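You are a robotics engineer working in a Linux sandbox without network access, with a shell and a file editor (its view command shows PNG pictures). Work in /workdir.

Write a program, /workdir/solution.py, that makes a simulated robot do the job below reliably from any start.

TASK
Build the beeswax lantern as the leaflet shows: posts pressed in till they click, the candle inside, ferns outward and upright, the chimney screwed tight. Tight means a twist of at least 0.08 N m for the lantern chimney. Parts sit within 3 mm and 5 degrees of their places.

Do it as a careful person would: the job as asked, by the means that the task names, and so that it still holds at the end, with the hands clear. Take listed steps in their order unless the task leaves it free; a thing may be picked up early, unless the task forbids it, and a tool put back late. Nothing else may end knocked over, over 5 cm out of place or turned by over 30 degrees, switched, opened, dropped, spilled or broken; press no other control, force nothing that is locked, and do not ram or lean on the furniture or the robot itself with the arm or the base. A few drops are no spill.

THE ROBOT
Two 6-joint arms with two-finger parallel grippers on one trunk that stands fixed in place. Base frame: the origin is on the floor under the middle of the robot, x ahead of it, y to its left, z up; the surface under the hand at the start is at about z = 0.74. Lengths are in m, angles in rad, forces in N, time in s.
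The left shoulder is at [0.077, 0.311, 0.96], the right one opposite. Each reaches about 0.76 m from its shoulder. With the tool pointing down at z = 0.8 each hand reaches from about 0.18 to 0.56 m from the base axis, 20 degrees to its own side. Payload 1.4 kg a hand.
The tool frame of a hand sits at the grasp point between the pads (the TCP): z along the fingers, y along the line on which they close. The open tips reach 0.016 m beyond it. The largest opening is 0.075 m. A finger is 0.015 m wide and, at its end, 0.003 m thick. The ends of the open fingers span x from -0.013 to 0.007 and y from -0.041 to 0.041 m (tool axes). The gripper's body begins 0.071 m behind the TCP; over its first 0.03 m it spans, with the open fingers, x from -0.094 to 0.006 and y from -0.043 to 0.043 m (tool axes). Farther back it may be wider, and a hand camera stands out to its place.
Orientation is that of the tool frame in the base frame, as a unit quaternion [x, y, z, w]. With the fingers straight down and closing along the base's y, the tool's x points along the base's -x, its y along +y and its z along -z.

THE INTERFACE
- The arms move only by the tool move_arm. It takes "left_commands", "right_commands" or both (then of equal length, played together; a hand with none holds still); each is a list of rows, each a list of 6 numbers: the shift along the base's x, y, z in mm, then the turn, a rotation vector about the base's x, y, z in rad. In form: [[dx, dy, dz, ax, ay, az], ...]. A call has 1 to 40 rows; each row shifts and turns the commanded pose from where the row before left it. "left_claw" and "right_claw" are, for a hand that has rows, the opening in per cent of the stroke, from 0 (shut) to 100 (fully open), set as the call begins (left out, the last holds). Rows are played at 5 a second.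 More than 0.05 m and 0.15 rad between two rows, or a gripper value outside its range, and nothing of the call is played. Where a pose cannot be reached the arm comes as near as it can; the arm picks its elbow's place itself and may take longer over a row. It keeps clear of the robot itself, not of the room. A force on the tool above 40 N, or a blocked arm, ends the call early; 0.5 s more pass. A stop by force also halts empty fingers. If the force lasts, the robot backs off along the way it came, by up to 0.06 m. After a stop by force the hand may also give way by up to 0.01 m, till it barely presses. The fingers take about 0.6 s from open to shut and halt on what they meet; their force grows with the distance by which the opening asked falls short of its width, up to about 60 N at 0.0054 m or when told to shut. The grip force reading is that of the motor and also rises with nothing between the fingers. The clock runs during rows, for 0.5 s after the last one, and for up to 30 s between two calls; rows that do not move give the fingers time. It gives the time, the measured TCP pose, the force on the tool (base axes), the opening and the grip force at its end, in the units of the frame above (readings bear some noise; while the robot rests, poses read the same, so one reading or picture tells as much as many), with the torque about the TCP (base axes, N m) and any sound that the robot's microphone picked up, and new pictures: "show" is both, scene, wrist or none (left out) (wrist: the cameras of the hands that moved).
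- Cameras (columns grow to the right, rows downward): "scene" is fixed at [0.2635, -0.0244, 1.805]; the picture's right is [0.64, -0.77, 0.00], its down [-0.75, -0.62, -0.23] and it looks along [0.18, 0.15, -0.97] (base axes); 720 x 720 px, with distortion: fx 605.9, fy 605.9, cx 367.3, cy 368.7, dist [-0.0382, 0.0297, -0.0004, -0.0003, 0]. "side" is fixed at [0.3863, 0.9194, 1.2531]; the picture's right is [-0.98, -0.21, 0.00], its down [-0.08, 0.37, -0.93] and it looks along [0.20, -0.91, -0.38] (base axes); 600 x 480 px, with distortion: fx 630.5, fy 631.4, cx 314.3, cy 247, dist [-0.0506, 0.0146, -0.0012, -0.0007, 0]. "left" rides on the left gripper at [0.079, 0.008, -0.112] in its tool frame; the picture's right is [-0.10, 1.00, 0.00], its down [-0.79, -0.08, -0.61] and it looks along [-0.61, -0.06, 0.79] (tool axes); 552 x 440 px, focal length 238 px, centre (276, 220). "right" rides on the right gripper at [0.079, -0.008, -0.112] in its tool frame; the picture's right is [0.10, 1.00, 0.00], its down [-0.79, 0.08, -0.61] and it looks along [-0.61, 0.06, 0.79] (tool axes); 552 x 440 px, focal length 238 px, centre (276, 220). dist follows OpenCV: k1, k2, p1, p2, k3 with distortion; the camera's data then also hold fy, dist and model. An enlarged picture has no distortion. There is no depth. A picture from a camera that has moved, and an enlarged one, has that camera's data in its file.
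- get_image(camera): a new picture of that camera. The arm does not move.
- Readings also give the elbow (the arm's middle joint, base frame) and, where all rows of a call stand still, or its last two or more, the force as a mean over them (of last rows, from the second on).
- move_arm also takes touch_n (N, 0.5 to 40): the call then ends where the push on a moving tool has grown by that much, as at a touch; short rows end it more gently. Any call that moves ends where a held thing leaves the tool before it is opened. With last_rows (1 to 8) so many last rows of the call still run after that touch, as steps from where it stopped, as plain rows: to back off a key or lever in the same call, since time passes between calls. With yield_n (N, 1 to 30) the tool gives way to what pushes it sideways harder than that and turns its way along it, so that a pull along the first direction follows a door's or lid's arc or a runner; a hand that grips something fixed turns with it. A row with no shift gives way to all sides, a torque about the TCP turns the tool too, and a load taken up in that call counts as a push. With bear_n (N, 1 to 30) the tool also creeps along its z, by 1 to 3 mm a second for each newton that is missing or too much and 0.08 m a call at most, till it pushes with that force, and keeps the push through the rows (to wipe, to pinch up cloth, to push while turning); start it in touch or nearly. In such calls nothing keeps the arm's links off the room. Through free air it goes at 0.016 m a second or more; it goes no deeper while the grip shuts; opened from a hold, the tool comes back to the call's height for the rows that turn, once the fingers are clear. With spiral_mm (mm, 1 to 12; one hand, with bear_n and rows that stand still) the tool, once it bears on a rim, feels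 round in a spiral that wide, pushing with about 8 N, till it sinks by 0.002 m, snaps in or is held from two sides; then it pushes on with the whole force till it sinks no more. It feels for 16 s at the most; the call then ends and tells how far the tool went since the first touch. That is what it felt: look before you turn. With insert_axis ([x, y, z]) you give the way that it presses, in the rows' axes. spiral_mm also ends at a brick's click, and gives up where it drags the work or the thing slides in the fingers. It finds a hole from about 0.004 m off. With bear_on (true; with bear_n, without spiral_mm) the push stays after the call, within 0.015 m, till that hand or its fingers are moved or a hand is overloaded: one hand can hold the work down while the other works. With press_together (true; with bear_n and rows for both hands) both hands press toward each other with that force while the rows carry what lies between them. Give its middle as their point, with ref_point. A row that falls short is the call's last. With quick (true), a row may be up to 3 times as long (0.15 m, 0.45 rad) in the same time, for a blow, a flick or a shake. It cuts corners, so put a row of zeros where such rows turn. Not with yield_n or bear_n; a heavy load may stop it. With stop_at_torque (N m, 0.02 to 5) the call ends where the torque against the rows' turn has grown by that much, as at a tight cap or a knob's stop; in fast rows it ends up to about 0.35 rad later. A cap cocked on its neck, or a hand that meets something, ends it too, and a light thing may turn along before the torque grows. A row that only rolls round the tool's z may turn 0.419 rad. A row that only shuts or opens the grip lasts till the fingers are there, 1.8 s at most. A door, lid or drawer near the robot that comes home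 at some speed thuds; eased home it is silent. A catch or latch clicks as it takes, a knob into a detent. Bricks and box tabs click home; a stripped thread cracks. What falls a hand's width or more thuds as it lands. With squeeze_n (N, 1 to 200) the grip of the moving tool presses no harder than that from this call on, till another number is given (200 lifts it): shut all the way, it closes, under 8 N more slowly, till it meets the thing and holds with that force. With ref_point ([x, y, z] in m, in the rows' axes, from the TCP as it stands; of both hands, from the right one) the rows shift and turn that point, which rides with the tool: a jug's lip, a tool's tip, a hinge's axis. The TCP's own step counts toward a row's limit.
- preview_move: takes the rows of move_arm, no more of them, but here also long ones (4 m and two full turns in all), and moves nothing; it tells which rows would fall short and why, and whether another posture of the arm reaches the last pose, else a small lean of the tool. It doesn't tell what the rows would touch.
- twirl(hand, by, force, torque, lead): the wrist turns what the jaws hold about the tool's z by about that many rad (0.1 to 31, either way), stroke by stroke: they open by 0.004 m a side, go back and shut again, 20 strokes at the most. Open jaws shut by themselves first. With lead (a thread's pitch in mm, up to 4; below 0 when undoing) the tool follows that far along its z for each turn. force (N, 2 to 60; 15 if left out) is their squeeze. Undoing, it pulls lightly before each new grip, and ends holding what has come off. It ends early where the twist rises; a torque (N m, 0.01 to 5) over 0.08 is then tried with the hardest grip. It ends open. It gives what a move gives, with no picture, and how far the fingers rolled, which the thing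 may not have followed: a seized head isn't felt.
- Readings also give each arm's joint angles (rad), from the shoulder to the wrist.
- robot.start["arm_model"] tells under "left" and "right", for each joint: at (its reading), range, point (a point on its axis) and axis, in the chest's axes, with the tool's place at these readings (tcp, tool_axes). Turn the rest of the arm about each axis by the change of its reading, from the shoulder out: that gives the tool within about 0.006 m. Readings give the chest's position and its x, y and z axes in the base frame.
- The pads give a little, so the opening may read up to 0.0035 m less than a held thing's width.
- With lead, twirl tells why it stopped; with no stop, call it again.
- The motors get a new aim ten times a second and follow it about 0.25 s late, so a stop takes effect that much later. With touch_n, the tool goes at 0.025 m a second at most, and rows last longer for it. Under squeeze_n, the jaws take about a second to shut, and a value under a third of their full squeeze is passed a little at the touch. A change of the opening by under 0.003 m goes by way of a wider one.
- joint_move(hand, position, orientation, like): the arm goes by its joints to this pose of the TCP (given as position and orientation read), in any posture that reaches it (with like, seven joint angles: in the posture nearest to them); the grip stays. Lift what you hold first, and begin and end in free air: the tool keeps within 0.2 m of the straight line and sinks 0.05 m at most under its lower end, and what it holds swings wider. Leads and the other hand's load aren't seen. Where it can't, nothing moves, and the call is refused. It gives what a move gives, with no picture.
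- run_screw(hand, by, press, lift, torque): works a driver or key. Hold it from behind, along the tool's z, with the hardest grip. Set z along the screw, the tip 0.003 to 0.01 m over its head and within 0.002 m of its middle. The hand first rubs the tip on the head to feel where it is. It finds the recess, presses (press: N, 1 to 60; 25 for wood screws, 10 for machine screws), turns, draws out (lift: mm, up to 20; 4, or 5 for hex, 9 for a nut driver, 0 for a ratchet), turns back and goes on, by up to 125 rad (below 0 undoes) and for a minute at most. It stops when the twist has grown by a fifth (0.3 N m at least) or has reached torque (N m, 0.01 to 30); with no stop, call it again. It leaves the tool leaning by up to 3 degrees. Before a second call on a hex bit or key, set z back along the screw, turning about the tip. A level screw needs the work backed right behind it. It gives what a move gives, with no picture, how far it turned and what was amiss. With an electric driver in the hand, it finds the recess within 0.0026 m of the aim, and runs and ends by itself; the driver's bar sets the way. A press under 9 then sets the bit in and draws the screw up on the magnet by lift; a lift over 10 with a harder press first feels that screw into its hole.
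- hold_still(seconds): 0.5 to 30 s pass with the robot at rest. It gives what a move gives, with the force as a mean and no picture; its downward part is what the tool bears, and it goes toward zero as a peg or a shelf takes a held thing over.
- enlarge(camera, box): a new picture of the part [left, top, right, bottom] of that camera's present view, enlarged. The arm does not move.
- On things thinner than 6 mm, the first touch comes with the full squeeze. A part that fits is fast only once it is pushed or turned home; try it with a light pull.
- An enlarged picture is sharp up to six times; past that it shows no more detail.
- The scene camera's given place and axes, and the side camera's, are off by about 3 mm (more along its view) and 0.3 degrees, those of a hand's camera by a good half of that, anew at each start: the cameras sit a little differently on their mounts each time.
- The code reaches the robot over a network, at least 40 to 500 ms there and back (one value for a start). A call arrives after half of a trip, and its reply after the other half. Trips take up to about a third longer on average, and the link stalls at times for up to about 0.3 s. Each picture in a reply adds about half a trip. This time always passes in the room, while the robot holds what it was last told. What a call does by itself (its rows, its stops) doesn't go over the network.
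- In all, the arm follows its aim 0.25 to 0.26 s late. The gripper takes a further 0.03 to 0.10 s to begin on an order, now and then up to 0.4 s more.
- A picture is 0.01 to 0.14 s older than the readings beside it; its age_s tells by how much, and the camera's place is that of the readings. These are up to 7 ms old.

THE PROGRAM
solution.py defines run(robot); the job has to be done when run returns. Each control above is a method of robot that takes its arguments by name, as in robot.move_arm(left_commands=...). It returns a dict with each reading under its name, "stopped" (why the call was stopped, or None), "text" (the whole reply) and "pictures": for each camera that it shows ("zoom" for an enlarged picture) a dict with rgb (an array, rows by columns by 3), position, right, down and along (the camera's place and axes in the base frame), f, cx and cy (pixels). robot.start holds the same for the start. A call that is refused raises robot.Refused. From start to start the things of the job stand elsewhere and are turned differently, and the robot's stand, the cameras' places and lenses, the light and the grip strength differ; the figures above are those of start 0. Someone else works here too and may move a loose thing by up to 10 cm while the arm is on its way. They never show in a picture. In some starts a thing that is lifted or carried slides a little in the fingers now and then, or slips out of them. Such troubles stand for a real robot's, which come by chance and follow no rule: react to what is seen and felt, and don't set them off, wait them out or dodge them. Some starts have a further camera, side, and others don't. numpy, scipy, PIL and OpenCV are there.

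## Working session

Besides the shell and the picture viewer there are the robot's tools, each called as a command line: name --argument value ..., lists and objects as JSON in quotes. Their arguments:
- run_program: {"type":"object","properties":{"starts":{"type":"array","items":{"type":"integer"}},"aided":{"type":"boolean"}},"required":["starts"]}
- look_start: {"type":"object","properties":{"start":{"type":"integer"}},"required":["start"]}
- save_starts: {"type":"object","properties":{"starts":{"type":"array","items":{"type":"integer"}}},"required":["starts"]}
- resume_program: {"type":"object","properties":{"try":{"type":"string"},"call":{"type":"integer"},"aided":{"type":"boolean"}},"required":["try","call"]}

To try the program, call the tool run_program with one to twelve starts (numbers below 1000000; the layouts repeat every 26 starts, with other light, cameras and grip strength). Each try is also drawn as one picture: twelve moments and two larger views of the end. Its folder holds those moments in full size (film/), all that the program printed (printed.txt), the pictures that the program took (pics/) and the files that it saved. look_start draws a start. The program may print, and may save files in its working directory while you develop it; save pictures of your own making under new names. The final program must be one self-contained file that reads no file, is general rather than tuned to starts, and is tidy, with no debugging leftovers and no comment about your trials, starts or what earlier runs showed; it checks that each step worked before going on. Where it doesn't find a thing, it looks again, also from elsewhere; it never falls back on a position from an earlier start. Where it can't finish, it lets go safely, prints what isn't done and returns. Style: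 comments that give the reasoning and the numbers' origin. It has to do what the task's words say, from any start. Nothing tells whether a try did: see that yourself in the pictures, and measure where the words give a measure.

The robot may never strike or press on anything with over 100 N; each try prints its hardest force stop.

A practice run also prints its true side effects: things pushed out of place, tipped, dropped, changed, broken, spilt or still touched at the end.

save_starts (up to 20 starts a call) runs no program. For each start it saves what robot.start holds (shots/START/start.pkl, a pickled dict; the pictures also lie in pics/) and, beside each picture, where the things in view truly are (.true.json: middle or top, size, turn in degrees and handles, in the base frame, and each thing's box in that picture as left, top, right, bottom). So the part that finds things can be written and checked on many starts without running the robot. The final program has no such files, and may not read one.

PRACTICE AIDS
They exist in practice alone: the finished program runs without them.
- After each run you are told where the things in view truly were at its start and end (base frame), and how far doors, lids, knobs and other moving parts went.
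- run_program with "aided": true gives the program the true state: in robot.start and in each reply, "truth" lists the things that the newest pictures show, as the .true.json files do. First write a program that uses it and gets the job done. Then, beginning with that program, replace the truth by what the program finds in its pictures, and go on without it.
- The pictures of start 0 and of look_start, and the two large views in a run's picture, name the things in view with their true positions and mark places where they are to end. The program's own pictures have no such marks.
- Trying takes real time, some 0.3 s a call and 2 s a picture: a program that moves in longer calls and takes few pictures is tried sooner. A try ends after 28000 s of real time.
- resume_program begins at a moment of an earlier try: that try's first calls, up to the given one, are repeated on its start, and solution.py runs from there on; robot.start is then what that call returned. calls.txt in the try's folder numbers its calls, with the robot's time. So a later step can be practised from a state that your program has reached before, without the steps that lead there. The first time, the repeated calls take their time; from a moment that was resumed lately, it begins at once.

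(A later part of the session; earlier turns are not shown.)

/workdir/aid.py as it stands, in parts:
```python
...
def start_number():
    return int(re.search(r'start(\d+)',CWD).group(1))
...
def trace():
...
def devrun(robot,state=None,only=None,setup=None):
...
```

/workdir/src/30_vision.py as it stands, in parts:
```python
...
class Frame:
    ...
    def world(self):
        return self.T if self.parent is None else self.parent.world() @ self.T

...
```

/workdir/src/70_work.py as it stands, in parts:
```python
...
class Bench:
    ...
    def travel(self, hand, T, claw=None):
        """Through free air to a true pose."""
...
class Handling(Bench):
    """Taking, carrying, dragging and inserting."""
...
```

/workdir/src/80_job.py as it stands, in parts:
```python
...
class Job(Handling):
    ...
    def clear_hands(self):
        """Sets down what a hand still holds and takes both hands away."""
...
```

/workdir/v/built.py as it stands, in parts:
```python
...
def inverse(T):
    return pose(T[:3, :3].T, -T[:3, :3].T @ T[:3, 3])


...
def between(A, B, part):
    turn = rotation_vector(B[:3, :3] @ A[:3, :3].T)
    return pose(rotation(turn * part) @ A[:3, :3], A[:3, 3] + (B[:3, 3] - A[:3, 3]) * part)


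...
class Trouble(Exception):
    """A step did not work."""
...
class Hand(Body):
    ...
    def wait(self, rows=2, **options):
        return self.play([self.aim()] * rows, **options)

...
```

```bash
cd /workdir; cat src/80_job.py; cat aid.py; cat traced.py build.sh
```

```text
# ---------------------------------------------------------------------------
# The job
# ---------------------------------------------------------------------------
POSTS_TOP = BASE_HEIGHT - TENON + POST_TOP      # above the base's underside
CHIMNEY_HOME = POSTS_TOP + RING_TOP - 0.007     # its drum, 7 mm up, then lies on the roof's ring
THREAD = 0.004                                  # how much higher it stands before it is turned
SEATED = 0.0028                                 # the task allows 3 mm


def base_grips():
    """One fingertip stands on the floor of the candle's well, the other past the edge.

    Much tilt leaves only the tip's corner in the shallow well, which it works its way
    out of. The hand reaches as far by leaning, with the outer fingertip lower.
    """
    grips, opening = [], BASE_HALF - WELL_MOUTH + 0.014
    for tilt, lean, side, turn in itertools.product((10, 0, 17, 24, 36), (0, 8, 15), (-1, 1), turns(4)):
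        tip = shift(0, side * (WELL_MOUTH - 0.006), BASE_HEIGHT - WELL_DEPTH + 0.001) @ pose(rot_x(-side * lean * DEG))
        tool = turn @ tip @ tool_at(np.zeros(3), tilt, pad=(0.002, -side * opening / 2, FINGER_TIP))
        grips.append(Grip(tool, BASE_HALF - WELL_MOUTH + lean / 5000, opening, 0.016, 0, ((tilt - 5) / 14) ** 2 + lean / 60))
    return grips


def wall_grips():
    """On either end wall of the pane holder, 17 mm thick, with one fingertip in the empty slot behind it."""
    return [Grip(tool_at((0, end * 0.073, 0.022), tilt, heading, (-0.003, 0, 0.011)), 0.017, 0.023, 0.012, 0, tilt / 60)
            for end in (-1, 1) for tilt in (0, 15) for heading in (0, 180)]


def hook_grips():
    """The shut fingertips in the roof's ring. Rolled onto its side, the hand reaches 0.03 m farther."""
    return [Grip(turn @ tool_at((0.006, 0, 0.004), tilt, pad=(0, 0, FINGER_TIP)) @ pose(rot_z(roll * DEG)) @ shift(x=0.007),
                 0, 0, 0.015, 0, tilt / 20) for tilt in (35, 42, 48, 54) for roll in (-90, 90) for turn in turns(24)]


def post_grips():
    # At 13 degrees of tilt the push runs through the soft wrist joints and does not bend them.
    upright = [Grip(tool_at((0, 0, POST_TOP - 0.014), tilt), 2 * POST_HALF, 0.032, 0.044, 0.028, abs(tilt - 13) / 30)
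               for tilt in (13, 22, 0, 32, 42)]
    # One that has fallen over is taken with the fingertips, aslant, so that the hand can stand it up.
    lying = [Grip(tool_at((0, 0, POST_TOP - 0.016), tilt, pad=(-0.003, 0, 0.012)), 2 * POST_HALF, 0.032, 0.034, 0.03, AWKWARD + abs(tilt) / 50)
             for tilt in (-30, -40, -50, 56, 64)]
    return upright + lying


def candle_grips():
    near = [Grip(tool_at((0, 0, CANDLE_HEIGHT - 0.006), tilt, pad=(-0.003, 0, 0.008)), 2 * CANDLE_RADIUS, 0.058, 0.02, 0.02,
                 abs(tilt - 18) / 60) for tilt in (18, 10, 26, 34)]
    far = [Grip(tool_at((0, 0, 0.04), tilt, pad=(-0.003, 0, ahead)), 2 * CANDLE_RADIUS, 0.062, 0.018, 0.012, AWKWARD + tilt / 20)
           for tilt, ahead in ((42, 0.01), (50, 0.01), (56, 0.012), (61, 0.014), (65, 0.018), (66, 0.022))]
    return near + far


def pane_grips():
    leans = (10, -0.006), (0, -0.012), (20, 0), (-12, -0.02), (32, 0), (-25, -0.025), (45, -0.015)
    return [Grip(tool_at((along * math.cos(heading * DEG), 0, PANE_HEIGHT - 0.016), tilt, heading), PANE_THICK, 0.02, 0.038, 0.032,
                 abs(tilt - 10) / 50 + abs(along) * 10) for tilt, along in leans for heading in (0, 180)]


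def roof_grips():
    """One finger goes into the ring, the other past the edge."""
    width = ROOF_HALF - RING_INNER
    grips = []
    for tilt, side in itertools.product((15, 5, 25, 35, 45), (-1, 1)):
        height = 0.002 + 0.006 * (math.cos(tilt * DEG) + math.sin(tilt * DEG))
        tool = tool_at((0, side * (RING_INNER + width / 2), height), tilt, pad=(-0.003, 0, 0.01))
        grips.append(Grip(tool, width + 0.001, width + 0.014, 0.018, 0.025, abs(tilt - 15) / 60))
    return grips


def chimney_grips():
    near = [Grip(tool_at((0, 0, 0.017), tilt, pad=(-0.003, 0, 0.01)), 2 * CHIMNEY_RADIUS, 0.066, 0.038, 0.02, abs(tilt - 10) / 60)
            for tilt in (0, 10, 20, 30, 40)]
    far = [Grip(tool_at((0, 0, 0.018), tilt, pad=(-0.003, 0, ahead)), 2 * CHIMNEY_RADIUS, 0.068, 0.024, 0.012, AWKWARD + tilt / 20)
           for tilt, ahead in ((47, 0.01), (53, 0.013), (57, 0.018), (59, 0.023))]
    return near + far


GRIPS = {"base": base_grips(), "post": post_grips(), "candle": candle_grips(), "pane": pane_grips(),
         "roof": roof_grips(), "chimney": chimney_grips()}


class Job(Handling):
    def __init__(self, robot):
        super().__init__(robot)
        # Till they are found, the things are thought of as standing under the robot, facing it.
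        for kind in CUES:
            thing = Body(kind, standing(0, 0, -90 * DEG))
            thing.T, thing.doubt = settled(thing), surveyed(thing)
            self.things.append(thing)
        for kind, floor in (("post", 0.008), ("pane", 0.006)):
            holder, = self.all(kind + " holder")
            self.things += [Body(kind, shift(*np.multiply(PITCH[holder.kind], k)) @ shift(z=floor), holder) for k in (-1.5, -0.5, 0.5, 1.5)]
        self.base, = self.all("base")
        self.mounted = []
        self.rack_home = None

    def look_round(self):
        self.survey()
        for hand in self.hands:
            self.inspect(hand, self.base)
            self.park(hand)

    def find_ferns(self):
        """Turns each pane's axes so that its -y points out of the fern's face; the other face is plain."""
        panes = self.all("pane")
        hand = self.nearest_hand(panes[0])
        self.inspect(hand, panes[0], facing=0.6)
        for pane in panes:
            view, T = hand.view(corners_of(pane)), pane.world()
            lens = hand.camera.world()[:3, 3]
            slant = unit(lens - T[:3, 3]) @ T[:3, 1]
            face = apply(T, list(itertools.product(np.linspace(-0.025, 0.025, 25), [np.sign(slant) * PANE_THICK / 2],
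                                                   np.linspace(0.02, 0.095, 30))))
            pixels = view.project(face)[0]
            seen = view.inside(pixels) & unhidden(lens, face, self.screens(), pane)
            if seen.mean() > 0.3 and abs(slant) > 0.3:
                # The green leaves cover 4 per cent or more of such a patch.
                red = tints(view.colours(pixels[None]))[0, seen, 0]
                green = (red < np.percentile(red, 80) - 0.15).mean()
                if green > 0.04 if slant > 0 else green < 0.004:
                    pane.T = pane.T @ pose(rot_z(np.pi))

    def unmounted(self, kind):
        """The parts of a kind that are still to be mounted; one that has left its holder comes alone."""
        parts = [part for part in self.all(kind) if part not in self.mounted]
        return [part for part in parts if part.parent not in self.all(kind + " holder")] or parts

    def find_stray(self, kind):
        """Seeks a post or pane that has left the fingers: fallen over, back in its slot, or in its seat."""
        part = self.unmounted(kind)[0]
        if part.parent:
            return
        # One that has fallen comes first, so that no hand runs into it.
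        for view in self.overviews() if kind == "post" else ():
            if Chart(view).find_fallen(part, self.apart_from(part) + self.limbs()) > FOUND + 0.1:
                return self.tell_ends(part)
        for seat in filter(None, (part.seat, part.slot)):
            part.T, part.parent = seat.T, seat.parent
            hand = self.nearest_hand(part)
            self.park(self.other(hand))
            if self.face(hand, part, facing=0.6) and self.gauge([hand], part, seat) < 0.006:
                return
        part.attach(None)
        raise Trouble("a %s has fallen where the hands can't take it up" % kind)

    def tell_ends(self, post):
        """Looks at a lying post from close by, and puts its pin at the end where the edges match better."""
        hand, post.doubt = self.nearest_hand(post), FALLEN
        self.inspect(hand, post, facing=0.6)
        views, options = [hand.view(), hand.view(corners_of(post))], []
        for post.T in (post.T, post.T @ pose(rot_x(np.pi), (0, 0, 2 * POST_MIDDLE))):
            options.append((-Fit(views, [post], self.screens(), {post: FALLEN}).refine().support()[0], post.T))
        post.T, post.doubt = cheapest(options)[1], FALLEN

    def vacant(self, kind, T):
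        """The places that quarter turns of the base bring T to, as far as no part has taken them."""
        taken = [part.T[:2, 3] for part in self.mounted if part.kind == kind]
        return [turn @ T for turn in turns(4) if all(norm((turn @ T)[:2, 3] - p) > 0.01 for p in taken)]

    def site(self):
        """The best pose for the base, its outlines on the way there, and the small things that stand in them.

        Screwing needs the fingers straight down, which they are only within about 0.43 m
        of a shoulder. With a corner toward the hand that sets the panes, that hand turns
        by 45 degrees for each of them.
        """
        setter, poster = (self.nearest_hand(self.all(kind)[0]).name for kind in ("pane holder", "post holder"))
        small = [thing for thing in self.things if thing.kind in ("candle", "chimney", "roof")]
        fixed = Obstacles(self.apart_from(self.base, *small), table=False)
        each = [Obstacles([thing], table=False) for thing in small]
        skin, options = self.base.shape.skin(0.02), []
        xs = np.arange(max(0.29, self.front_edge + 0.09), 0.45, 0.015)
        for x, y, skew in itertools.product(xs, np.arange(-0.21, 0.22, 0.015), (-12, 0, 12)):
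            turn = wrap(bearing(setter, (x, y)) + (45 + skew) * DEG - yaw_of(self.base.T), np.pi / 2)
            cost = (((norm(shoulder(setter)[:2] - (x, y)) - 0.35) / 0.04) ** 2 + (skew / 20) ** 2
                    + max(0, (norm(shoulder(poster)[:2] - (x, y)) - 0.42) / 0.08) ** 2)
            options.append((cost, standing(x, y, yaw_of(self.base.T) + turn)))
        best = (np.inf,)
        for cost, T in sorted(options, key=lambda option: option[0]):
            if cost > best[0]:
                break
            way = [between(self.base.T, T, part) for part in np.linspace(0.2, 1, 9)]
            swept = np.vstack([apply(P, skin) for P in way])
            # The drag strays by up to 0.015 m; round the site the fingers need 0.03 m.
            room = [min(o.distances(swept).min() - 0.015, o.clearance(T, skin) - 0.03) for o in [fixed] + each]
            in_way = [thing for thing, spare in zip(small, room[1:]) if spare < 0]
            best = cheapest([best, (cost + (min(room[0], 0) / 0.004) ** 2 + 2 * len(in_way), T, way, in_way)])
        return best[1:]

    def bring_base(self):
        """Draws the base to where both hands can work on it; it is too heavy to lift."""
        for _ in range(8):
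            goal, way, in_way = self.site()
            distance, angle = gap(self.base.T, goal)
            if distance < 0.025 and angle < 10 * DEG and not in_way:
                return
            if in_way:
                self.set_aside(in_way[0], GRIPS[in_way[0].kind], [Body("base", T) for T in way])
            else:
                self.drag(self.base, GRIPS["base"], goal, force=9.0, down=2.0)
        raise Trouble("the base does not come to its site")

    def mount(self, part, seats, mouth, tolerance, forces, clear=0.028):
        """Carries a part to a seat and presses it home with growing force; a post has to click."""
        hand, seat = self.fetch(part, GRIPS[part.kind], seats, mouth + clear)
        part.seat = seat
        self.insert(hand, seat, mouth, tolerance, clear)
        for newtons in forces:
            if not hand.clicked:
                self.press(hand, seat, newtons)
        if part.kind == "post" and not hand.clicked:
            # The click may have gone unheard; a post that has not taken comes out at this pull.
            self.press(hand, seat, -5)
        if not hand.clicked and self.above(hand, seat) > 0.003:
            raise Trouble("the %s does not go home" % part.kind)
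        self.let_go(hand, hand.grip)
        if not self.is_home(hand, part, seat):
            part.attach(None)
            part.doubt = NUDGED
            raise Trouble("the %s is not in its place" % part.kind)
        self.mounted.append(part)

    def is_home(self, hand, part, seat):
        """Whether a part just let go is in its seat; where the nearest views leave doubt, the other hand has a look."""
        part.T, part.parent = seat.T, seat.parent
        if self.gauge([eye for eye in (self.lookout, hand) if eye], part, seat) < SEATED or hand.clicked:
            return True
        self.park(hand)
        self.inspect(self.other(hand), self.base)
        return self.gauge([self.other(hand)], part, seat) < SEATED

    def mount_post(self):
        self.find_stray("post")
        if not self.mounted:
            self.bring_base()       # someone may have moved it since
        post = self.unmounted("post")[0]
        near = shoulder(self.nearest_hand(post).name)
        # The farthest socket comes first, so that no post stands between the hand and its work.
        socket = max(self.vacant("post", shift(SOCKET_AT, SOCKET_AT, BASE_HEIGHT - TENON)),
                     key=lambda T: norm((self.base.T @ T)[:3, 3] - near))
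        seats = [Seat(socket @ turn, self.base) for turn in turns(4)]
        self.mount(post, seats, TENON, (0.0006, 0.0006, 0.0015, 0.012, 0.012, 0.02), (4, 7, 10, 14, 18))

    def mount_candle(self):
        seats = [Seat(turn @ shift(z=BASE_HEIGHT - WELL_DEPTH), self.base) for turn in turns(8)]
        self.mount(self.all("candle")[0], seats, WELL_DEPTH, (0.0006, 0.0006, 0.0015, 0.015, 0.015, 0.05), (3,), clear=0.08)

    def pairing(self):
        """The best pairing of panes and sides, the nearest pane first, each with the cost of its way."""
        panes, sides = self.unmounted("pane"), [Seat(T, self.base) for T in self.vacant("pane", shift(0, -SOCKET_AT, BASE_HEIGHT))]
        costs = np.array([[self.choose(pane, GRIPS["pane"], [side], PANE_HEIGHT + 0.03)[0] for side in sides] for pane in panes])
        order = min(itertools.permutations(range(len(sides)), len(panes)),
                    key=lambda order: np.square(np.minimum(costs[range(len(panes)), order], 99)).sum())
        return [(row[k], pane, sides[k]) for row, pane, k in zip(costs, panes, order)]

    def slide_rack(self, goal):
        rack, = self.all("pane holder")
        self.drag(rack, wall_grips(), goal, force=1.5, down=0.5)

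    def bring_rack(self):
        """Draws the pane holder nearer and turns its end to the hand, as little as brings all panes within reach."""
        rack, = self.all("pane holder")
        start, name, options = rack.T, self.nearest_hand(rack).name, []
        for x, y, share in itertools.product(np.arange(0, -0.17, -0.02), np.arange(-0.16, 0.17, 0.04), (0, 0.5, 1)):
            place = start[:2, 3] + (x, y)
            turn = share * wrap(bearing(name, place) - yaw_of(start) - np.pi / 2, np.pi)
            # The hand takes a pane with its wrist in the pane's plane; that is easy only up to here.
            if norm(place - shoulder(name)[:2]) < 0.47 and place[0] > self.front_edge + 0.11:
                options.append((10 * math.hypot(x, y) + abs(turn), standing(*place, yaw_of(start) + turn)))
        goal = self.best_goal(rack, wall_grips(), options, lambda: max(pair[0] for pair in self.pairing()))
        if self.rack_home is None:
            self.rack_home = start
        self.slide_rack(goal)

    def return_rack(self):
        rack, = self.all("pane holder")
        for _ in range(4):
            if self.rack_home is None or max(np.divide(gap(rack.T, self.rack_home), (0.025, 15 * DEG))) < 1:
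                return
            self.slide_rack(self.rack_home)
        raise Trouble("the pane holder does not go back to its place")

    def mount_pane(self):
        self.find_stray("pane")
        cost, pane, side = self.pairing()[0]
        if cost > AWKWARD:
            self.bring_rack()
            cost, pane, side = self.pairing()[0]
        self.mount(pane, [side], POSTS_TOP - BASE_HEIGHT, (0.0006, 0.0004, 0.0012, 0.025, 0.014, 0.006), (3,))

    def mount_roof(self):
        seats = [Seat(turn @ shift(z=POSTS_TOP), self.base) for turn in turns(4)]
        roof, = self.all("roof")

        def effort():
            return self.choose(roof, GRIPS["roof"], seats, 0.04)[0]

        for _ in range(3):
            if roof.parent is None and effort() > AWKWARD:
                ahead = bearing(self.nearest_hand(roof).name, roof.T[:3, 3])
                goals = [(way * 10 + abs(aside), shift(*rot_z(ahead + aside) @ (-way, 0, 0)) @ roof.T)
                         for way in (0.045, 0.06, 0.08, 0.1, 0.13) for aside in np.linspace(-1.3, 1.3, 27)]
                self.drag(roof, hook_grips(), self.best_goal(roof, hook_grips(), goals, effort), force=2.5, down=1.5)
        self.mount(roof, seats, PIN_TOP - POST_TOP, (0.0008, 0.0008, 0.0012, 0.015, 0.015, 0.01), (3, 6))

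    def mount_chimney(self):
        seats = [Seat(turn @ shift(z=CHIMNEY_HOME + THREAD), self.base) for turn in turns(12)]
        self.mount(self.all("chimney")[0], seats, 0.003, (0.0006, 0.0006, 0.0012, 0.012, 0.012, 0.05), (2,))

    def screw(self):
        """Turns the chimney clockwise, stroke by stroke, till it is tight."""
        chimney, = self.all("chimney")
        hand, grip = self.nearest_hand(self.base), GRIPS["chimney"][0]
        ahead = bearing(hand.name, self.base.T[:3, 3])

        def grasp(angle):
            return standing(*self.base.T[:2, 3], ahead + angle, chimney.world()[2, 3]) @ grip.tool

        chimney.T = inverse(self.base.T) @ grasp(0) @ inverse(grip.tool)
        self.reach_for(hand, chimney, grip)
        angle, tight = 0.0, False
        for _ in range(12):
            hand.follow([hand.joints_for(grasp(a))[0] for a in np.linspace(angle, 0.9, 14)])
            hand.steer(hand, grasp(0.9), (0.0007, 0.0007, 0.001, 0.01, 0.01, 0.05))
            # With this squeeze the pads slip at about 0.4 N m, before the lantern turns on the table.
            self.pinch(hand, chimney, grip, squeeze=10)
            angle, twist = 0.9, 0.0
            while angle > -0.9 and not tight:
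                step = 0.2 if twist < 0.11 else 0.03
                hand.follow([hand.yielding(hand.joints_for(grasp(a))[0], DOWN * 1.5, hand.T[:3, 3])
                             for a in np.linspace(angle, angle - step, 4)[1:]])
                angle, twist = angle - step, hand.reply[hand.name + "_torque"][2]
                # The joints' friction adds up to 0.1 N m to the reading.
                tight = twist > 0.27
            self.let_go(hand, grip, rise=tight)
            if tight:
                break
        if not (tight and self.is_home(hand, chimney, Seat(shift(z=CHIMNEY_HOME), self.base))):
            raise Trouble("the chimney is not tight")

    def attempt(self, step):
        """Does a step; after any trouble it draws back, looks at the whole table and tries anew."""
        for failures in range(6):
            try:
                if failures:
                    for hand in self.hands:
                        self.withdraw(hand)
                    self.survey()
                for hand in self.hands:
                    if hand.held and failures == 2:
                        self.put_down(hand)     # a new grip may do better
                return step()
            except Trouble as trouble:
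                last = trouble
        raise last

    def steps(self):
        return ([self.look_round, self.find_ferns, self.bring_base] + [self.mount_post] * 4 + [self.mount_candle] + [self.mount_pane] * 4
                + [self.return_rack, self.mount_roof, self.mount_chimney, self.screw])

    def clear_hands(self):
        """Sets down what a hand still holds and takes both hands away."""
        for hand in self.hands:
            with contextlib.suppress(Trouble):
                self.withdraw(hand)
                if hand.held:
                    self.put_down(hand)
        for hand in self.hands:
            with contextlib.suppress(Trouble):
                self.park(hand)
                if hand.held:
                    self.lower(hand, Seat(standing(*hand.held.world()[:2, 3], yaw_of(hand.held.world())), None), 0, 0.006)
                    self.let_go(hand, hand.grip)


def run(robot):
    job = Job(robot)
    steps = job.steps()
    try:
        while steps:
            job.attempt(steps[0])
            steps.pop(0)
        print("The lantern is built.")
    except Trouble as trouble:
        print("Not done:", ", ".join(step.__name__.replace("_", " ") for step in steps), "-", trouble)
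    job.clear_hands()
"""Development only: world from the truth, logging, drawing of fits, checkpoints."""
import sys; sys.path.insert(0,'/workdir')
from lib import *
import lib,re,functools,traceback,s2
CWD=os.getcwd()
def start_number():
    return int(re.search(r'start(\d+)',CWD).group(1))
def truth_now():
    os.chdir('/workdir'); T=s2.truth(start_number()%26); os.chdir(CWD); return T
def world_from_truth(bench,T):
    d=dict(truth_poses(T)); th=bench.things
    for n in ('base','post holder','pane holder','roof','candle','chimney'):
        if n in d: th.append(Body(n,d[n]))
    for k in range(4):
        th.append(Body('post',shift((k-1.5)*0.048,0,0.008),bench.all('post holder')[0]))
        th.append(Body('pane',shift(0,(k-1.5)*0.04,0.006),bench.all('pane holder')[0]))
def extra(r): return [l for l in r['text'].split('\n') if not any(l.startswith(k) for k in('left_','right_','chest','t:','stops so far','left joints','right joints'))]
def rep(h,tag=''):
    print('  '*DEPTH[0]+'#%d'%h.robot.n,h.name[0],tag,(h.T[:3,3]*1000).round(1),'lag',((h.q-h.aim())*1000).round().astype(int),'F',h.force,'w',h.opening,h.reply[h.name+'_grip_force'],extra(h.reply) or '',flush=True)
COUNT=[0]; DEPTH=[0]; OPT=dict(draw=True,dump=True,mute=0)
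def _hand_state(s): return {k:v for k,v in s.__dict__.items() if k not in('robot','reply')}
Hand.__getstate__=_hand_state
def _view_state(s): return dict(s.__dict__,maps={},image=s.image.round().clip(0,255).astype(np.uint8))
def _view_set(s,d): s.__dict__.update(d,image=d['image'].astype(np.float32))
View.__getstate__=_view_state; View.__setstate__=_view_set
def draw(fit,tag='',scale=1.6):
    COUNT[0]+=1
    if OPT['draw']: sheet([overlay(v,fit,scale) for v in fit.views],'fit%03d.jpg'%COUNT[0],2)
    if OPT['dump']: pickle.dump(fit,open('fit%03d.pkl'%COUNT[0],'wb'))
    kinds={}
    for b in fit.bodies: kinds.setdefault(b.kind,[]).append(b)
    print('  '*DEPTH[0]+'fit',COUNT[0],tag,' '.join('%s %.2f/%d'%(k,*fit.support(v)) for k,v in kinds.items()),'|',' '.join('%s %s'%(getattr(f,'kind','f'),(fit.change(f)*1000).round(1).tolist()) for f in fit.frames if abs(fit.change(f)).max()>0.0003),flush=True)
def off(a,b): return (step_of(inverse(b)@a)*1000).round(1)
INFIT=[0]
def _wrapfit(name):
    f=getattr(Fit,name)
    @functools.wraps(f)
    def g(s,*a,**k):
        INFIT[0]+=1
        try: r=f(s,*a,**k)
        finally: INFIT[0]-=1
        if not INFIT[0] and TRACE[0] and not OPT['mute']: draw(s,name)
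        return r
    setattr(Fit,name,g)
TRACE=[False]
def _short(a):
    if isinstance(a,Hand): return a.name
    if isinstance(a,Body): return a.kind
    if isinstance(a,Grip): return 'grip(tilt %.0f)'%(np.degrees(np.arctan2(a.tool[2,0]*-1,-a.tool[2,2])))
    if isinstance(a,(float,int,str,bool)): return str(round(a,4) if isinstance(a,float) else a)
    if isinstance(a,np.ndarray) and a.shape==(4,4): return str((a[:3,3]*1000).round().astype(int))
    if isinstance(a,tuple): return '('+','.join(map(_short,a))+')'
    return '.'
def _wrapstep(cls,name):
    f=getattr(cls,name)
    @functools.wraps(f)
    def g(s,*a,**k):
        print('  '*DEPTH[0]+'> %s(%s) #%d'%(name,','.join(map(_short,a)),s.robot.n),flush=True); DEPTH[0]+=1
        try:
            r=f(s,*a,**k)
            if r is not None: print('  '*DEPTH[0]+'=',_short(r))
            if name in('press','sight') and a[0].held: print('  '*DEPTH[0]+'off',off(a[0].held.world(),a[1].world()))
            return r
        except Trouble as e:
            print('  '*DEPTH[0]+'!! TROUBLE',e,flush=True); raise
        finally: DEPTH[0]-=1
    setattr(cls,name,g)
def trace():
    TRACE[0]=True; sys.stdout=open('out.txt','w')
    _wrapfit('refine'); _wrapfit('locate')
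    quiet={'other','all','family','screens','obstacles','strain','above','seats','park','apart_from','limbs','skin','nearest_hand','overviews','unmounted','vacant','steps','free_spots','choose','lower','pairing','site','hold_for','best_goal'}|set(getattr(lib,'QUIET',()))
    for cls in Job.__mro__[:-1]:
        for name,f in list(cls.__dict__.items()):
            if callable(f) and not name.startswith('_') and name not in quiet: _wrapstep(cls,name)
    ff=Job.find_ferns
    def f2(s):
        ff(s); print('FERNS',[round(yaw_of(p.T)/DEG) for p in s.all('pane')],flush=True)
    f2.__name__='find_ferns'; Job.find_ferns=f2
    find=Chart.find; match=Chart.match
    def fi(s,t,*a):
        OPT['mute']+=1; r=find(s,t,*a); OPT['mute']-=1; print('  '*DEPTH[0]+'FIND',t.kind,round(r,2),_short(t.T),round(yaw_of(t.T)/DEG),flush=True); return r
    def ma(s,t,*a):
        OPT['mute']+=1; r=match(s,t,*a); OPT['mute']-=1
        if not OPT['mute'] and r[0]: print('  '*DEPTH[0]+'MATCH',t.kind,round(r[0],2),_short(t.T),round(yaw_of(t.T)/DEG),flush=True)
        return r
    Chart.find=fi; Chart.match=ma
    play=Hand.play; steer=Hand.steer; ins=[0]
    def p(s,*a,**k):
        r=play(s,*a,**k)
        if not ins[0] or extra(s.reply): rep(s,'claw %.3f'%k['claw'] if k.get('claw') is not None else '')
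        return r
    def st(s,frame,goal,*a,**k):
        n=s.robot.n; ins[0]+=1
        try: r=steer(s,frame,goal,*a,**k)
        finally: ins[0]-=1
        if s.robot.n>n: print('  '*DEPTH[0]+'steer',r,s.robot.n-n,off(frame.world(),goal))
        return r
    Hand.play=p; Hand.steer=st
def checkpoint(job,name):
    h=job.hands[0]; h.wait(1)
    pickle.dump({k:v for k,v in job.__dict__.items() if k!='robot'},open('state_%s.pkl'%name,'wb')); print('CHECKPOINT',name,job.robot.n,time.strftime('%H:%M:%S'),flush=True)
def restore(robot,path):
    job=Job.__new__(Job); job.__dict__.update(pickle.load(open('/workdir/runs/'+path,'rb'))); job.robot=robot; job.__dict__.setdefault('lookout',None)
    for h in job.hands:
        h.robot=robot; h.note(robot.start); h.__dict__.setdefault('misplaced',[]); h.regain_command()
    if not job.all('trunk'): job.things.append(Body('trunk',np.eye(4)))
    for t in job.things:
        if t.kind in SHAPES: t.shape=SHAPES[t.kind]
    return job
def devrun(robot,state=None,only=None,setup=None):
    r=Log(robot)
    j=restore(r,state) if state else Job(r)
    if setup: setup(j)
    try:
        for k,step in enumerate(j.steps()):
            if only and k not in only: continue
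            if k<getattr(j,'at',0): continue
            j.at=k
            if k: checkpoint(j,str(k))
            j.attempt(step)
        print('ALL DONE'); print('ALL DONE',r.n,file=sys.__stdout__)
    except Trouble as t: print('GAVE UP',t); print('GAVE UP',step.__name__,t,file=sys.__stdout__)
    except Exception: traceback.print_exc(file=sys.stdout); sys.stdout.flush(); raise
    j.clear_hands()
    sys.stdout.flush()
def show(run,*numbers,scale=1.3,out='/workdir/v/f.jpg',cols=2):
    ims=[]
    for n in numbers:
        fit=pickle.load(open('/workdir/runs/%s/fit%03d.pkl'%(run,n),'rb')); ims+=[overlay(v,fit,scale) for v in fit.views]
    sheet(ims,out,cols)
import sys; sys.path.insert(0,'/workdir')
from aid import *
OPT['draw']=False
trace()
def run(robot): devrun(robot)
#!/bin/bash
# build.sh [target]: joins src/*.py into one file
cat src/*.py | python3 -c "
import sys,re
s=sys.stdin.read()
s=re.sub(r'\n{4,}','\n\n\n',s).rstrip()+'\n'
open('${1:-solution.py}','w').write(s)"
python3 -m py_compile ${1:-solution.py} && wc ${1:-solution.py}
```

```bash
cd /workdir; cat lib.py dev.py | head -150; ls runs/034_start227 | head -20; ls runs/034_start227/pics | tail -5; ls runs/034_start227/film; ls runs/034_start227/state*; cat t25.py
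```

```text
"""Loads the parts of the program into one namespace, with drawing aids."""
import glob as _g
for _f in sorted(_g.glob('/workdir/src/*.py')): exec(compile(open(_f).read(),_f,'exec'))
from dev import Log,load,pic,sheet
import os,json,pickle,time
def overlay(view,sets,scale=2,crop=None):
    sets=getattr(sets,'sets',sets)
    im=cv2.resize(view.image.clip(0,255).astype(np.uint8)[:,:,::-1],None,fx=scale,fy=scale,interpolation=cv2.INTER_CUBIC)
    im=(255*(im/255.)**0.7).astype(np.uint8)
    for e in sets:
        if e.view is not view: continue
        e.place()
        ok=(abs(e.misses())<np.maximum(0.8,0.0004*view.f/e.depth))&(e.strength>0.3) if len(e.found)==len(e.pixels) else np.zeros(len(e.pixels),bool)
        for p,n,o in zip(e.pixels,e.normals,ok):
            t=np.array([n[1],-n[0]])*2.5; c=p*scale-0.5
            cv2.line(im,tuple(((c-t)*16).astype(int)),tuple(((c+t)*16).astype(int)),(0,255,0) if o else (255,0,255),1,cv2.LINE_AA,4)
    if crop is not None: im=im[int(crop[1]*scale):int(crop[3]*scale),int(crop[0]*scale):int(crop[2]*scale)]
    return im
def runpics(run):
    """log entries with their pictures attached"""
    L=load(run); files=sorted(_g.glob(run+'/pics/*.png'),key=lambda f:int(os.path.basename(f).split('_')[0]))
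    groups={}
    for f in files: groups.setdefault(int(os.path.basename(f).split('_')[0]),[]).append(f)
    keys=sorted(groups); k=0
    for e in L:
        if e[3]['pictures']:
            for f in groups[keys[k]]:
                c=os.path.basename(f)[:-4].split('_')[1]
                if c in e[3]['pictures']: e[3]['pictures'][c]['file']=f
            k+=1
    return L
def getpic(p):
    p=dict(p); p['rgb']=cv2.imread(p['file'])[:,:,::-1].copy(); return p
NAMES={'lantern base':'base','lantern post':'post','beeswax pane':'pane','lantern roof':'roof','votive candle':'candle','lantern chimney':'chimney','post holder':'post holder','pane holder':'pane holder'}
def truth_poses(T):
    return [(NAMES[x['name']],standing(x['centre'][0],x['centre'][1],x['yaw']*DEG,x['foot_top_z'][0])) for x in T if x['name'] in NAMES]
"""Development helpers (never part of the final program)."""
import pickle, json, glob, os, time
import numpy as np, cv2
from scipy.spatial.transform import Rotation as Ro
np.set_printoptions(precision=4,suppress=True,linewidth=170)
class Log:
    """Wraps the robot and keeps every call with its reply."""
    def __init__(s,robot):
        s.r=robot; s.start=robot.start; s.Refused=robot.Refused; s.n=0; s.f=open('log.pkl','wb'); s.tag=''
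        s.dump('start',{},robot.start)
    def dump(s,name,kw,r):
        q={k:v for k,v in r.items() if k!='pictures'}
        q['pictures']={c:{k:v for k,v in p.items() if k!='rgb'} for c,p in r.get('pictures',{}).items()}
        pickle.dump((s.n,name,kw,q,s.tag),s.f); s.f.flush()
    def __getattr__(s,name):
        def call(**kw):
            r=getattr(s.r,name)(**kw); s.n+=1; s.dump(name,kw,r); return r
        return call
def load(run):
    out=[]
    with open(f'{run}/log.pkl','rb') as f:
        while True:
            try: out.append(pickle.load(f))
            except EOFError: break
    return out
def pic(path):
    path=path.replace('.png','')
    p=json.load(open(path+'.json'))
    for k in('position','right','down','along','dist'):
        if k in p: p[k]=np.array(p[k])
    p['rgb']=cv2.imread(path+'.png')[:,:,::-1].copy()
    return p
def sheet(ims,path,cols=3,w=None):
    ims=[cv2.imread(i) if isinstance(i,str) else i for i in ims]
    if w: ims=[cv2.resize(i,(w,int(round(i.shape[0]*w/i.shape[1]))),interpolation=cv2.INTER_AREA) for i in ims]
    H=max(i.shape[0] for i in ims);W=max(i.shape[1] for i in ims)
    rows=(len(ims)+cols-1)//cols
    o=np.zeros((H*rows,W*cols,3),np.uint8)
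    for k,i in enumerate(ims): o[k//cols*H:k//cols*H+i.shape[0],k%cols*W:k%cols*W+i.shape[1]]=i
    cv2.imwrite(path,o)
calls.txt
film
film.png
fit001.pkl
fit002.pkl
fit003.pkl
fit004.pkl
fit005.pkl
fit006.pkl
fit007.pkl
fit008.pkl
fit009.pkl
log.pkl
out.txt
pics
printed.txt
solution.py
state_1.pkl
state_2.pkl
102_scene.png
113_scene.json
113_scene.png
123_scene.json
123_scene.png
00_0s.png
01_48s.png
02_70s.png
03_98s.png
04_112s.png
05_136s.png
06_161s.png
07_200s.png
08_245s.png
09_298s.png
10_343s.png
11_403s.png
runs/034_start227/state_1.pkl
runs/034_start227/state_2.pkl
"""offline feasibility"""
from aid import *
import sys
class Fake:
    class Refused(Exception): pass
    def joint_move(s,**k): raise s.Refused()
    def __init__(s,i): s.start=pickle.load(open('/workdir/shots/%d/start.pkl'%i,'rb')); s.n=0
def job(i):
    j=Job(Fake(i)); d={}
    for k in (i%26+26,i%26):
        for x in s2.truth(k): d[NAMES.get(x['name'],x['name'])]=x
    for t in j.things:
        if t.kind in CUES and t.kind in d:
            x=d[t.kind]; t.T=standing(*x['centre'][:2],x['yaw']*DEG,x['centre'][2]-x['size'][2]/2)
    p=j.robot.start['pictures']['scene']; c=Chart(View(p,Frame(camera_pose(p)))); j.front_edge=c.front_edge(); j.things.append(Body('leaflet',c.leaflet()))
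    return j
def tilt(g): return np.degrees(np.arccos(-g.tool[2,2]))
def say(r): return 'inf' if r[0]==np.inf else '%.1f%s%d'%(r[0],r[1].name[0],round(tilt(r[2])))
EYE=os.environ.get('EYE')
if __name__=='__main__':
  for i in map(int,sys.argv[1:]):
    t0=time.time(); j=job(i); out='%2d '%i
    goal,way,inway=j.site(); out+='site %.2f %.2f %s|'%(*goal[:2,3],[t.kind for t in inway] or '')
    for t in inway:
        r=j.choose(t,GRIPS[t.kind],j.free_spots(t,[Body('base',T) for T in way]),0.03); out+=' aside '+say(r)
        if len(r)>1: t.T=r[4].T
    out+=' drag '+'/'.join(say(j.hold_for(j.base,GRIPS['base'],between(j.base.T,goal,p))) for p in (1,.6,.3))
    j.base.T=goal
    def mount(part,seats,mouth,tol,forces,clear=0.028):
        global out
        r=j.choose(part,GRIPS[part.kind],seats,mouth+clear); out+=' '+say(r)
        if r[0]>AWKWARD and part.kind in CUES:
            a=j.choose(part,GRIPS[part.kind],j.free_spots(part),0.03); out+='>'+say(a)
            if len(a)>1:
                part.T=a[4].T; r=j.choose(part,GRIPS[part.kind],seats,mouth+clear); out+='>'+say(r)
        seat=r[4] if len(r)>1 else seats[0]
        if len(r)>1 and EYE:
            h=r[1]; par,T0=part.parent,part.T; part.parent,part.T,h.held=h,inverse(r[2].tool),part; h.opening=r[2].width; h.shape=gripper_shape(h.opening)
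            j.park(j.other(h)) 
            try: j.insert(h,seat,mouth,tol,clear)
            except StopIteration:
                e=j.lookout
                if e is None: out+='(NO EYE)'
                else: d=e.camera.world()[:3,3]-up(seat.world(),mouth)[:3,3]; out+='(%.0f %.1f)'%(norm(d)*100,abs(unit(d)@seat.world()[:3,1]))
            h.held=None
        part.T,part.parent=seat.T,j.base; j.mounted.append(part)
    def travel(h,T,claw=None):
        global out
        if EYE and not h.held and h.T[2,3]>0:
            try: Job.travel(j,h,T,claw)
            except Trouble: out+='(X)'; raise
        h.note_joints(h.joints_for(T)[0])
    for h in j.hands: h.follow=lambda *a,**k:True
    def sight(*a): raise StopIteration
    def drag(t,grips,goal,*a,**k):
        global out
        out+=' DRAG %.0fmm %.0fdeg '%(gap(t.T,goal)[0]*1000,gap(t.T,goal)[1]/DEG)+say(j.hold_for(t,grips,goal)); t.T=goal
    j.bring_base=lambda:None; j.travel=travel; j.sight=sight; j.drag=drag
    j.mount=mount; last=None
    for st in j.steps()[3:-1]:
        if st!=last: out+=' |'+st.__name__[6:8]
        last=st
        try: st()
        except Trouble as e: out+=' !!'+str(e)
    print(out,'%.0fs'%(time.time()-t0),flush=True)
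```

```bash
cd /workdir; nproc; (for s in "0 1 2 3" "4 5 6 7 8" "9 10 11 12" "13 14 15 16" "17 18 19 20" "21 22 23 24 25"; do OMP_NUM_THREADS=1 OPENBLAS_NUM_THREADS=1 timeout 550 python3 t25.py $s > v/t25_${s%% *}.txt 2>&1 & done; wait); cat v/t25_0.txt v/t25_4.txt v/t25_9.txt v/t25_13.txt v/t25_17.txt v/t25_21.txt | cut -c1-260
```

```text
2
 0 site 0.30 -0.05 | drag 0.2r10/0.1r10/0.1r10 |po 0.3l22 0.0l13 0.0l13 0.0l13 |ca inf>5.2r56>0.0r18 |pa 0.2r10 0.4r20 0.4r20 0.3r10 |_r |ro 0.1l15 |ch 0.6r30 70s
 1 site 0.30 -0.05 ['chimney']| aside 0.3r10 drag 0.3l0/0.3l0/0.4l0 |po 0.3l22 0.0l13 0.0l13 0.0l13 |ca 0.6r26 |pa 0.2r10 0.3r10 0.4r20 0.4r20 |_r |ro 0.9l45 |ch 0.2l10 75s
 2 site 0.30 -0.05 | drag 0.1l10/0.1l10/0.1l10 |po 0.3l22 0.0l13 0.0l13 0.0l13 |ca 0.4r26 |pa 0.4r10 0.7r10 0.3r20 1.8r32 |_r |ro 0.8l15 |ch 0.3r10 58s
 3 site 0.30 -0.05 | drag 0.2l10/0.1l10/0.1l10 |po 0.3l22 0.0l13 0.0l13 0.0l13 |ca inf>0.5r34>0.0r18 |pa 0.3r20 0.2r10 0.5r10 0.7r10 |_r |ro 0.0l15 |ch 0.3l10 61s
 4 site 0.30 -0.05 | drag 0.6l18/0.6l18/0.6l18 |po 0.3l22 0.0l13 0.0l13 0.0l13 |ca 0.0r18 |pa 0.3r20 0.2r10 1.4r0 DRAG 89mm 0deg 0.2r0 0.8r10 |_r DRAG 89mm 0deg 0.2r0 |ro 0.2l25 |ch 0.2l10 131s
 5 site 0.30 -0.05 | drag 0.2l0/0.2l10/0.1l10 |po 0.3l22 0.0l13 0.0l13 0.0r13 |ca 0.1r26 |pa 0.2r10 1.2r10 0.6r32 DRAG 89mm 0deg 0.2r0 0.8r10 |_r DRAG 89mm 0deg 0.2r0 |ro 0.4l35 |ch 0.2l10 142s
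 6 site 0.30 -0.05 | drag 0.2r10/0.2l10/0.2l10 |po 0.3l22 0.0l13 0.0l13 0.0l13 |ca 0.0r18 |pa 0.3r20 0.2r10 0.7r10 0.9r10 |_r |ro DRAG 45mm 0deg 2.8l48 0.5l45 |ch 0.5r20 251s
 7 site 0.30 -0.05 | drag 0.1l10/0.1l10/0.1l10 |po 0.3l22 0.0l13 0.0l13 0.0l13 |ca 0.0r18 |pa 0.2r10 0.4r20 0.3r10 0.4r20 |_r |ro 0.0l15 |ch 0.2r10 13s
 9 site 0.30 -0.05 | drag 0.2r10/0.3r10/0.3r10 |po 0.3l22 0.0l13 0.0l13 0.0l13 |ca 0.0l18 |pa 0.3r20 0.2r10 0.4r10 0.7r10 |_r |ro 0.0l15 |ch 5.5r57>6.1r53>0.2l10 63s
10 site 0.30 -0.05 | drag 0.2l0/0.1l0/0.1l0 |po 0.3l22 0.0l13 0.0l13 0.0l13 |ca 1.9l26 |pa 0.2r10 0.3r10 0.4r20 DRAG 60mm 0deg 0.2r0 0.7r10 |_r DRAG 60mm 0deg 0.2r0 |ro 1.0l25 |ch 1.0r40 121s
11 site 0.32 -0.06 | drag 0.2l0/0.2l0/0.2l0 |po 0.4l22 0.0l13 0.0l13 0.0l13 |ca inf>4.7r42>0.0r18 |pa 0.2r10 0.5r10 0.8r32 DRAG 80mm 0deg 0.2r0 0.7r10 |_r DRAG 80mm 0deg 0.2r0 |ro 0.5l35 |ch 0.3l10 118s
12 site 0.30 -0.05 | drag 0.2r0/0.2r0/0.2r0 |po 0.3l22 0.0l13 0.0l13 0.0l13 |ca 0.0r18 |pa 0.3r10 0.5r20 0.2r10 0.9r32 |_r |ro 0.5l45 |ch 0.6r30 38s
13 site 0.32 -0.06 | drag 0.2l0/0.2l0/0.1l0 |po 0.4l22 0.0l13 0.0l13 0.0l13 |ca inf>7.1l65>0.0l18 |pa 0.3r10 0.3r10 DRAG 100mm 0deg 0.3r0 0.4r20 0.5r20 |_r DRAG 100mm 0deg 0.3r0 |ro 0.4l35 |ch 0.2l10 192s
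14 site 0.30 -0.08 | drag 0.2r10/0.2r10/0.2r10 |po 0.4l22 0.0l13 0.0l13 0.0l13 |ca 0.0r18 |pa 0.3r20 0.2r10 0.4r10 0.5r10 |_r |ro 0.8l35 |ch 0.2l10 41s
15 site 0.32 -0.08 | drag 0.2l10/0.2l10/0.2l10 |po 0.7l32 0.0l13 0.0l13 0.0l13 |ca 0.6r26 |pa 0.3r20 0.2r10 0.4r20 0.3r10 |_r |ro 0.0l15 |ch 0.2r10 45s
16 site 0.30 -0.05 | drag 0.2r10/0.2r10/0.2r10 |po 0.3l22 0.0l13 0.0l13 0.0l13 |ca 0.0r18 |pa 0.2r10 0.4r20 0.6r10 DRAG 57mm 0deg 0.3r0 0.5r20 |_r DRAG 57mm 0deg 0.3r0 |ro 0.5l45 |ch 0.8l40 79s
17 site 0.30 -0.05 | drag 0.2r0/0.2l10/0.2l10 |po 0.3l22 0.0l13 0.0l13 0.0l13 |ca inf>0.9r34>0.0r18 |pa 0.4r20 0.2r10 0.3r10 0.4r20 |_r |ro 0.1l15 |ch 0.2l10 60s
18 site 0.30 -0.06 | drag 0.2r0/0.2r0/0.2l0 |po 0.3l22 0.0l13 0.0l13 0.0l13 |ca 0.0l18 |pa 0.2r10 0.2r10 0.4r20 0.4r20 |_r |ro 0.0l15 |ch 1.9l40 42s
19 site 0.30 -0.05 | drag 0.2r10/0.1r10/0.1r10 |po 0.3l22 0.0l13 0.0l13 0.0l13 |ca inf>4.7r42>0.0r18 |pa 0.2r10 0.7r10 0.6r20 DRAG 89mm 0deg 0.2r0 0.7r10 |_r DRAG 89mm 0deg 0.2r0 |ro 0.0l15 |ch 4.6l47>4.7l47>0.2l10 174s
20 site 0.37 -0.08 ['candle']| aside 0.3r18 drag 0.5l18/0.5l18/0.5l18 |po 1.0l42 0.3l22 0.2l13 0.0l13 |ca 0.0r18 |pa 0.3r10 0.5r20 0.4r20 0.7r20 |_r |ro 0.4l35 |ch 7.1l59>8.2l59>0.4l20 69s
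21 site 0.35 -0.11 ['candle']| aside 0.3r18 drag 0.4l8/0.5l8/0.6l8 |po 1.0l42 0.3l22 0.3l22 0.0l13 |ca 0.0r18 |pa 0.4r20 0.4r20 0.2r10 0.4r10 |_r |ro 0.7l45 |ch 0.4l20 66s
22 site 0.32 -0.06 | drag 0.2r0/0.2l10/0.2l10 |po 0.4l22 0.0l13 0.0l13 0.0l13 |ca 0.0r18 |pa 0.3r20 0.2r10 DRAG 20mm 38deg 0.2r0 0.4r20 0.3r10 |_r DRAG 20mm 38deg 0.2r0 |ro 0.4l35 |ch 0.8l40 221s
23 site 0.30 -0.05 | drag 0.2r10/0.2l10/0.1l10 |po 0.3l22 0.0l13 0.0l13 0.0l13 |ca 0.0r18 |pa 0.3r20 0.2r10 1.4r0 1.5r10 |_r |ro 0.0l15 |ch 0.2l10 36s
24 site 0.30 -0.05 | drag 0.2l0/0.2r0/0.1r0 |po 0.3l22 0.0l13 0.0l13 0.0l13 |ca 0.0r18 |pa 0.3r10 0.2r10 0.8r20 DRAG 80mm 5deg 0.2r0 0.5r20 |_r DRAG 80mm 5deg 0.2r0 |ro 0.4l35 |ch 0.2l10 60s
25 site 0.30 -0.05 | drag 0.2r10/0.3r10/0.3r10 |po 0.3l22 0.0l13 0.0l13 0.0l13 |ca 0.0r18 |pa 0.3r20 0.1r10 DRAG 89mm 18deg 0.1r0 0.4r10 0.7r10 |_r DRAG 89mm 18deg 0.1r0 |ro DRAG 45mm 0deg 3.1l54 0.6l45 |ch 0.2l10 164s
```

View /workdir/runs/034_start227/film/11_403s.png

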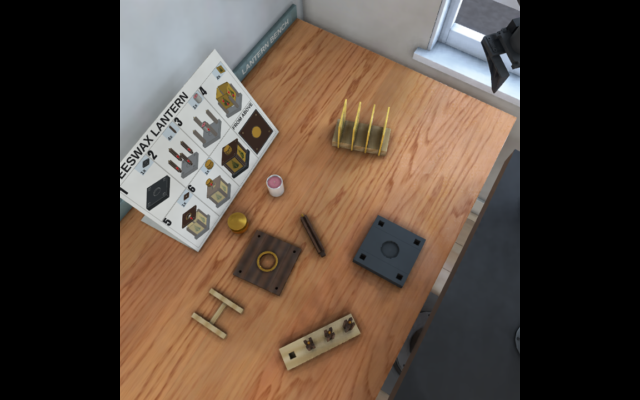

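```bash
cd /workdir; cat > e35.py <<'EOF'
import sys; sys.path.insert(0,'/workdir')
from aid import *
OPT['draw']=False
S=start_number()
KIND,HOW,ONLY={33:('post','mid',(0,2,3)),34:('post','lift',(0,2,3)),38:('post','over',(0,2,3)),40:('post','down',(0,2,3)),
 41:('pane','lift',(0,1,8)),49:('candle','mid',(0,2,7)),35:('post','mid',(0,2,3)),29:('pane','down',(0,1,8))}[S]
N=[0]
ins=Job.insert
def drop(hand):
    print('INDUCED DROP',(hand.held.world()[:3,3]*1000).round(),flush=True)
    hand.wait(4,claw=hand.span+0.012); hand.wait(5,claw=0.0)
def insert(s,hand,seat,mouth,tol,clear):
    if hand.held.kind==KIND and seat is not hand.held.slot:
        N[0]+=1
        if HOW=='down' and N[0]<=2: raise Trouble('induced')
        if N[0]==1:
            goal=up(seat.world(),mouth+clear)@inverse(hand.held.T)
            if HOW=='mid': s.travel(hand,between(hand.T,goal,0.45))
            if HOW=='over': s.travel(hand,goal)
            drop(hand)
        if KIND=='pane':
            print('RECOVERED',file=sys.__stdout__); s.steps=None; raise KeyError
    return ins(s,hand,seat,mouth,tol,clear)
Handling.insert=insert
trace()
def run(robot):
    J=[]
    try: devrun(robot,only=ONLY,setup=J.append)
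    except KeyError: J[0].clear_hands()
EOF
cp e35.py solution.py
```

```text
(no output)
```

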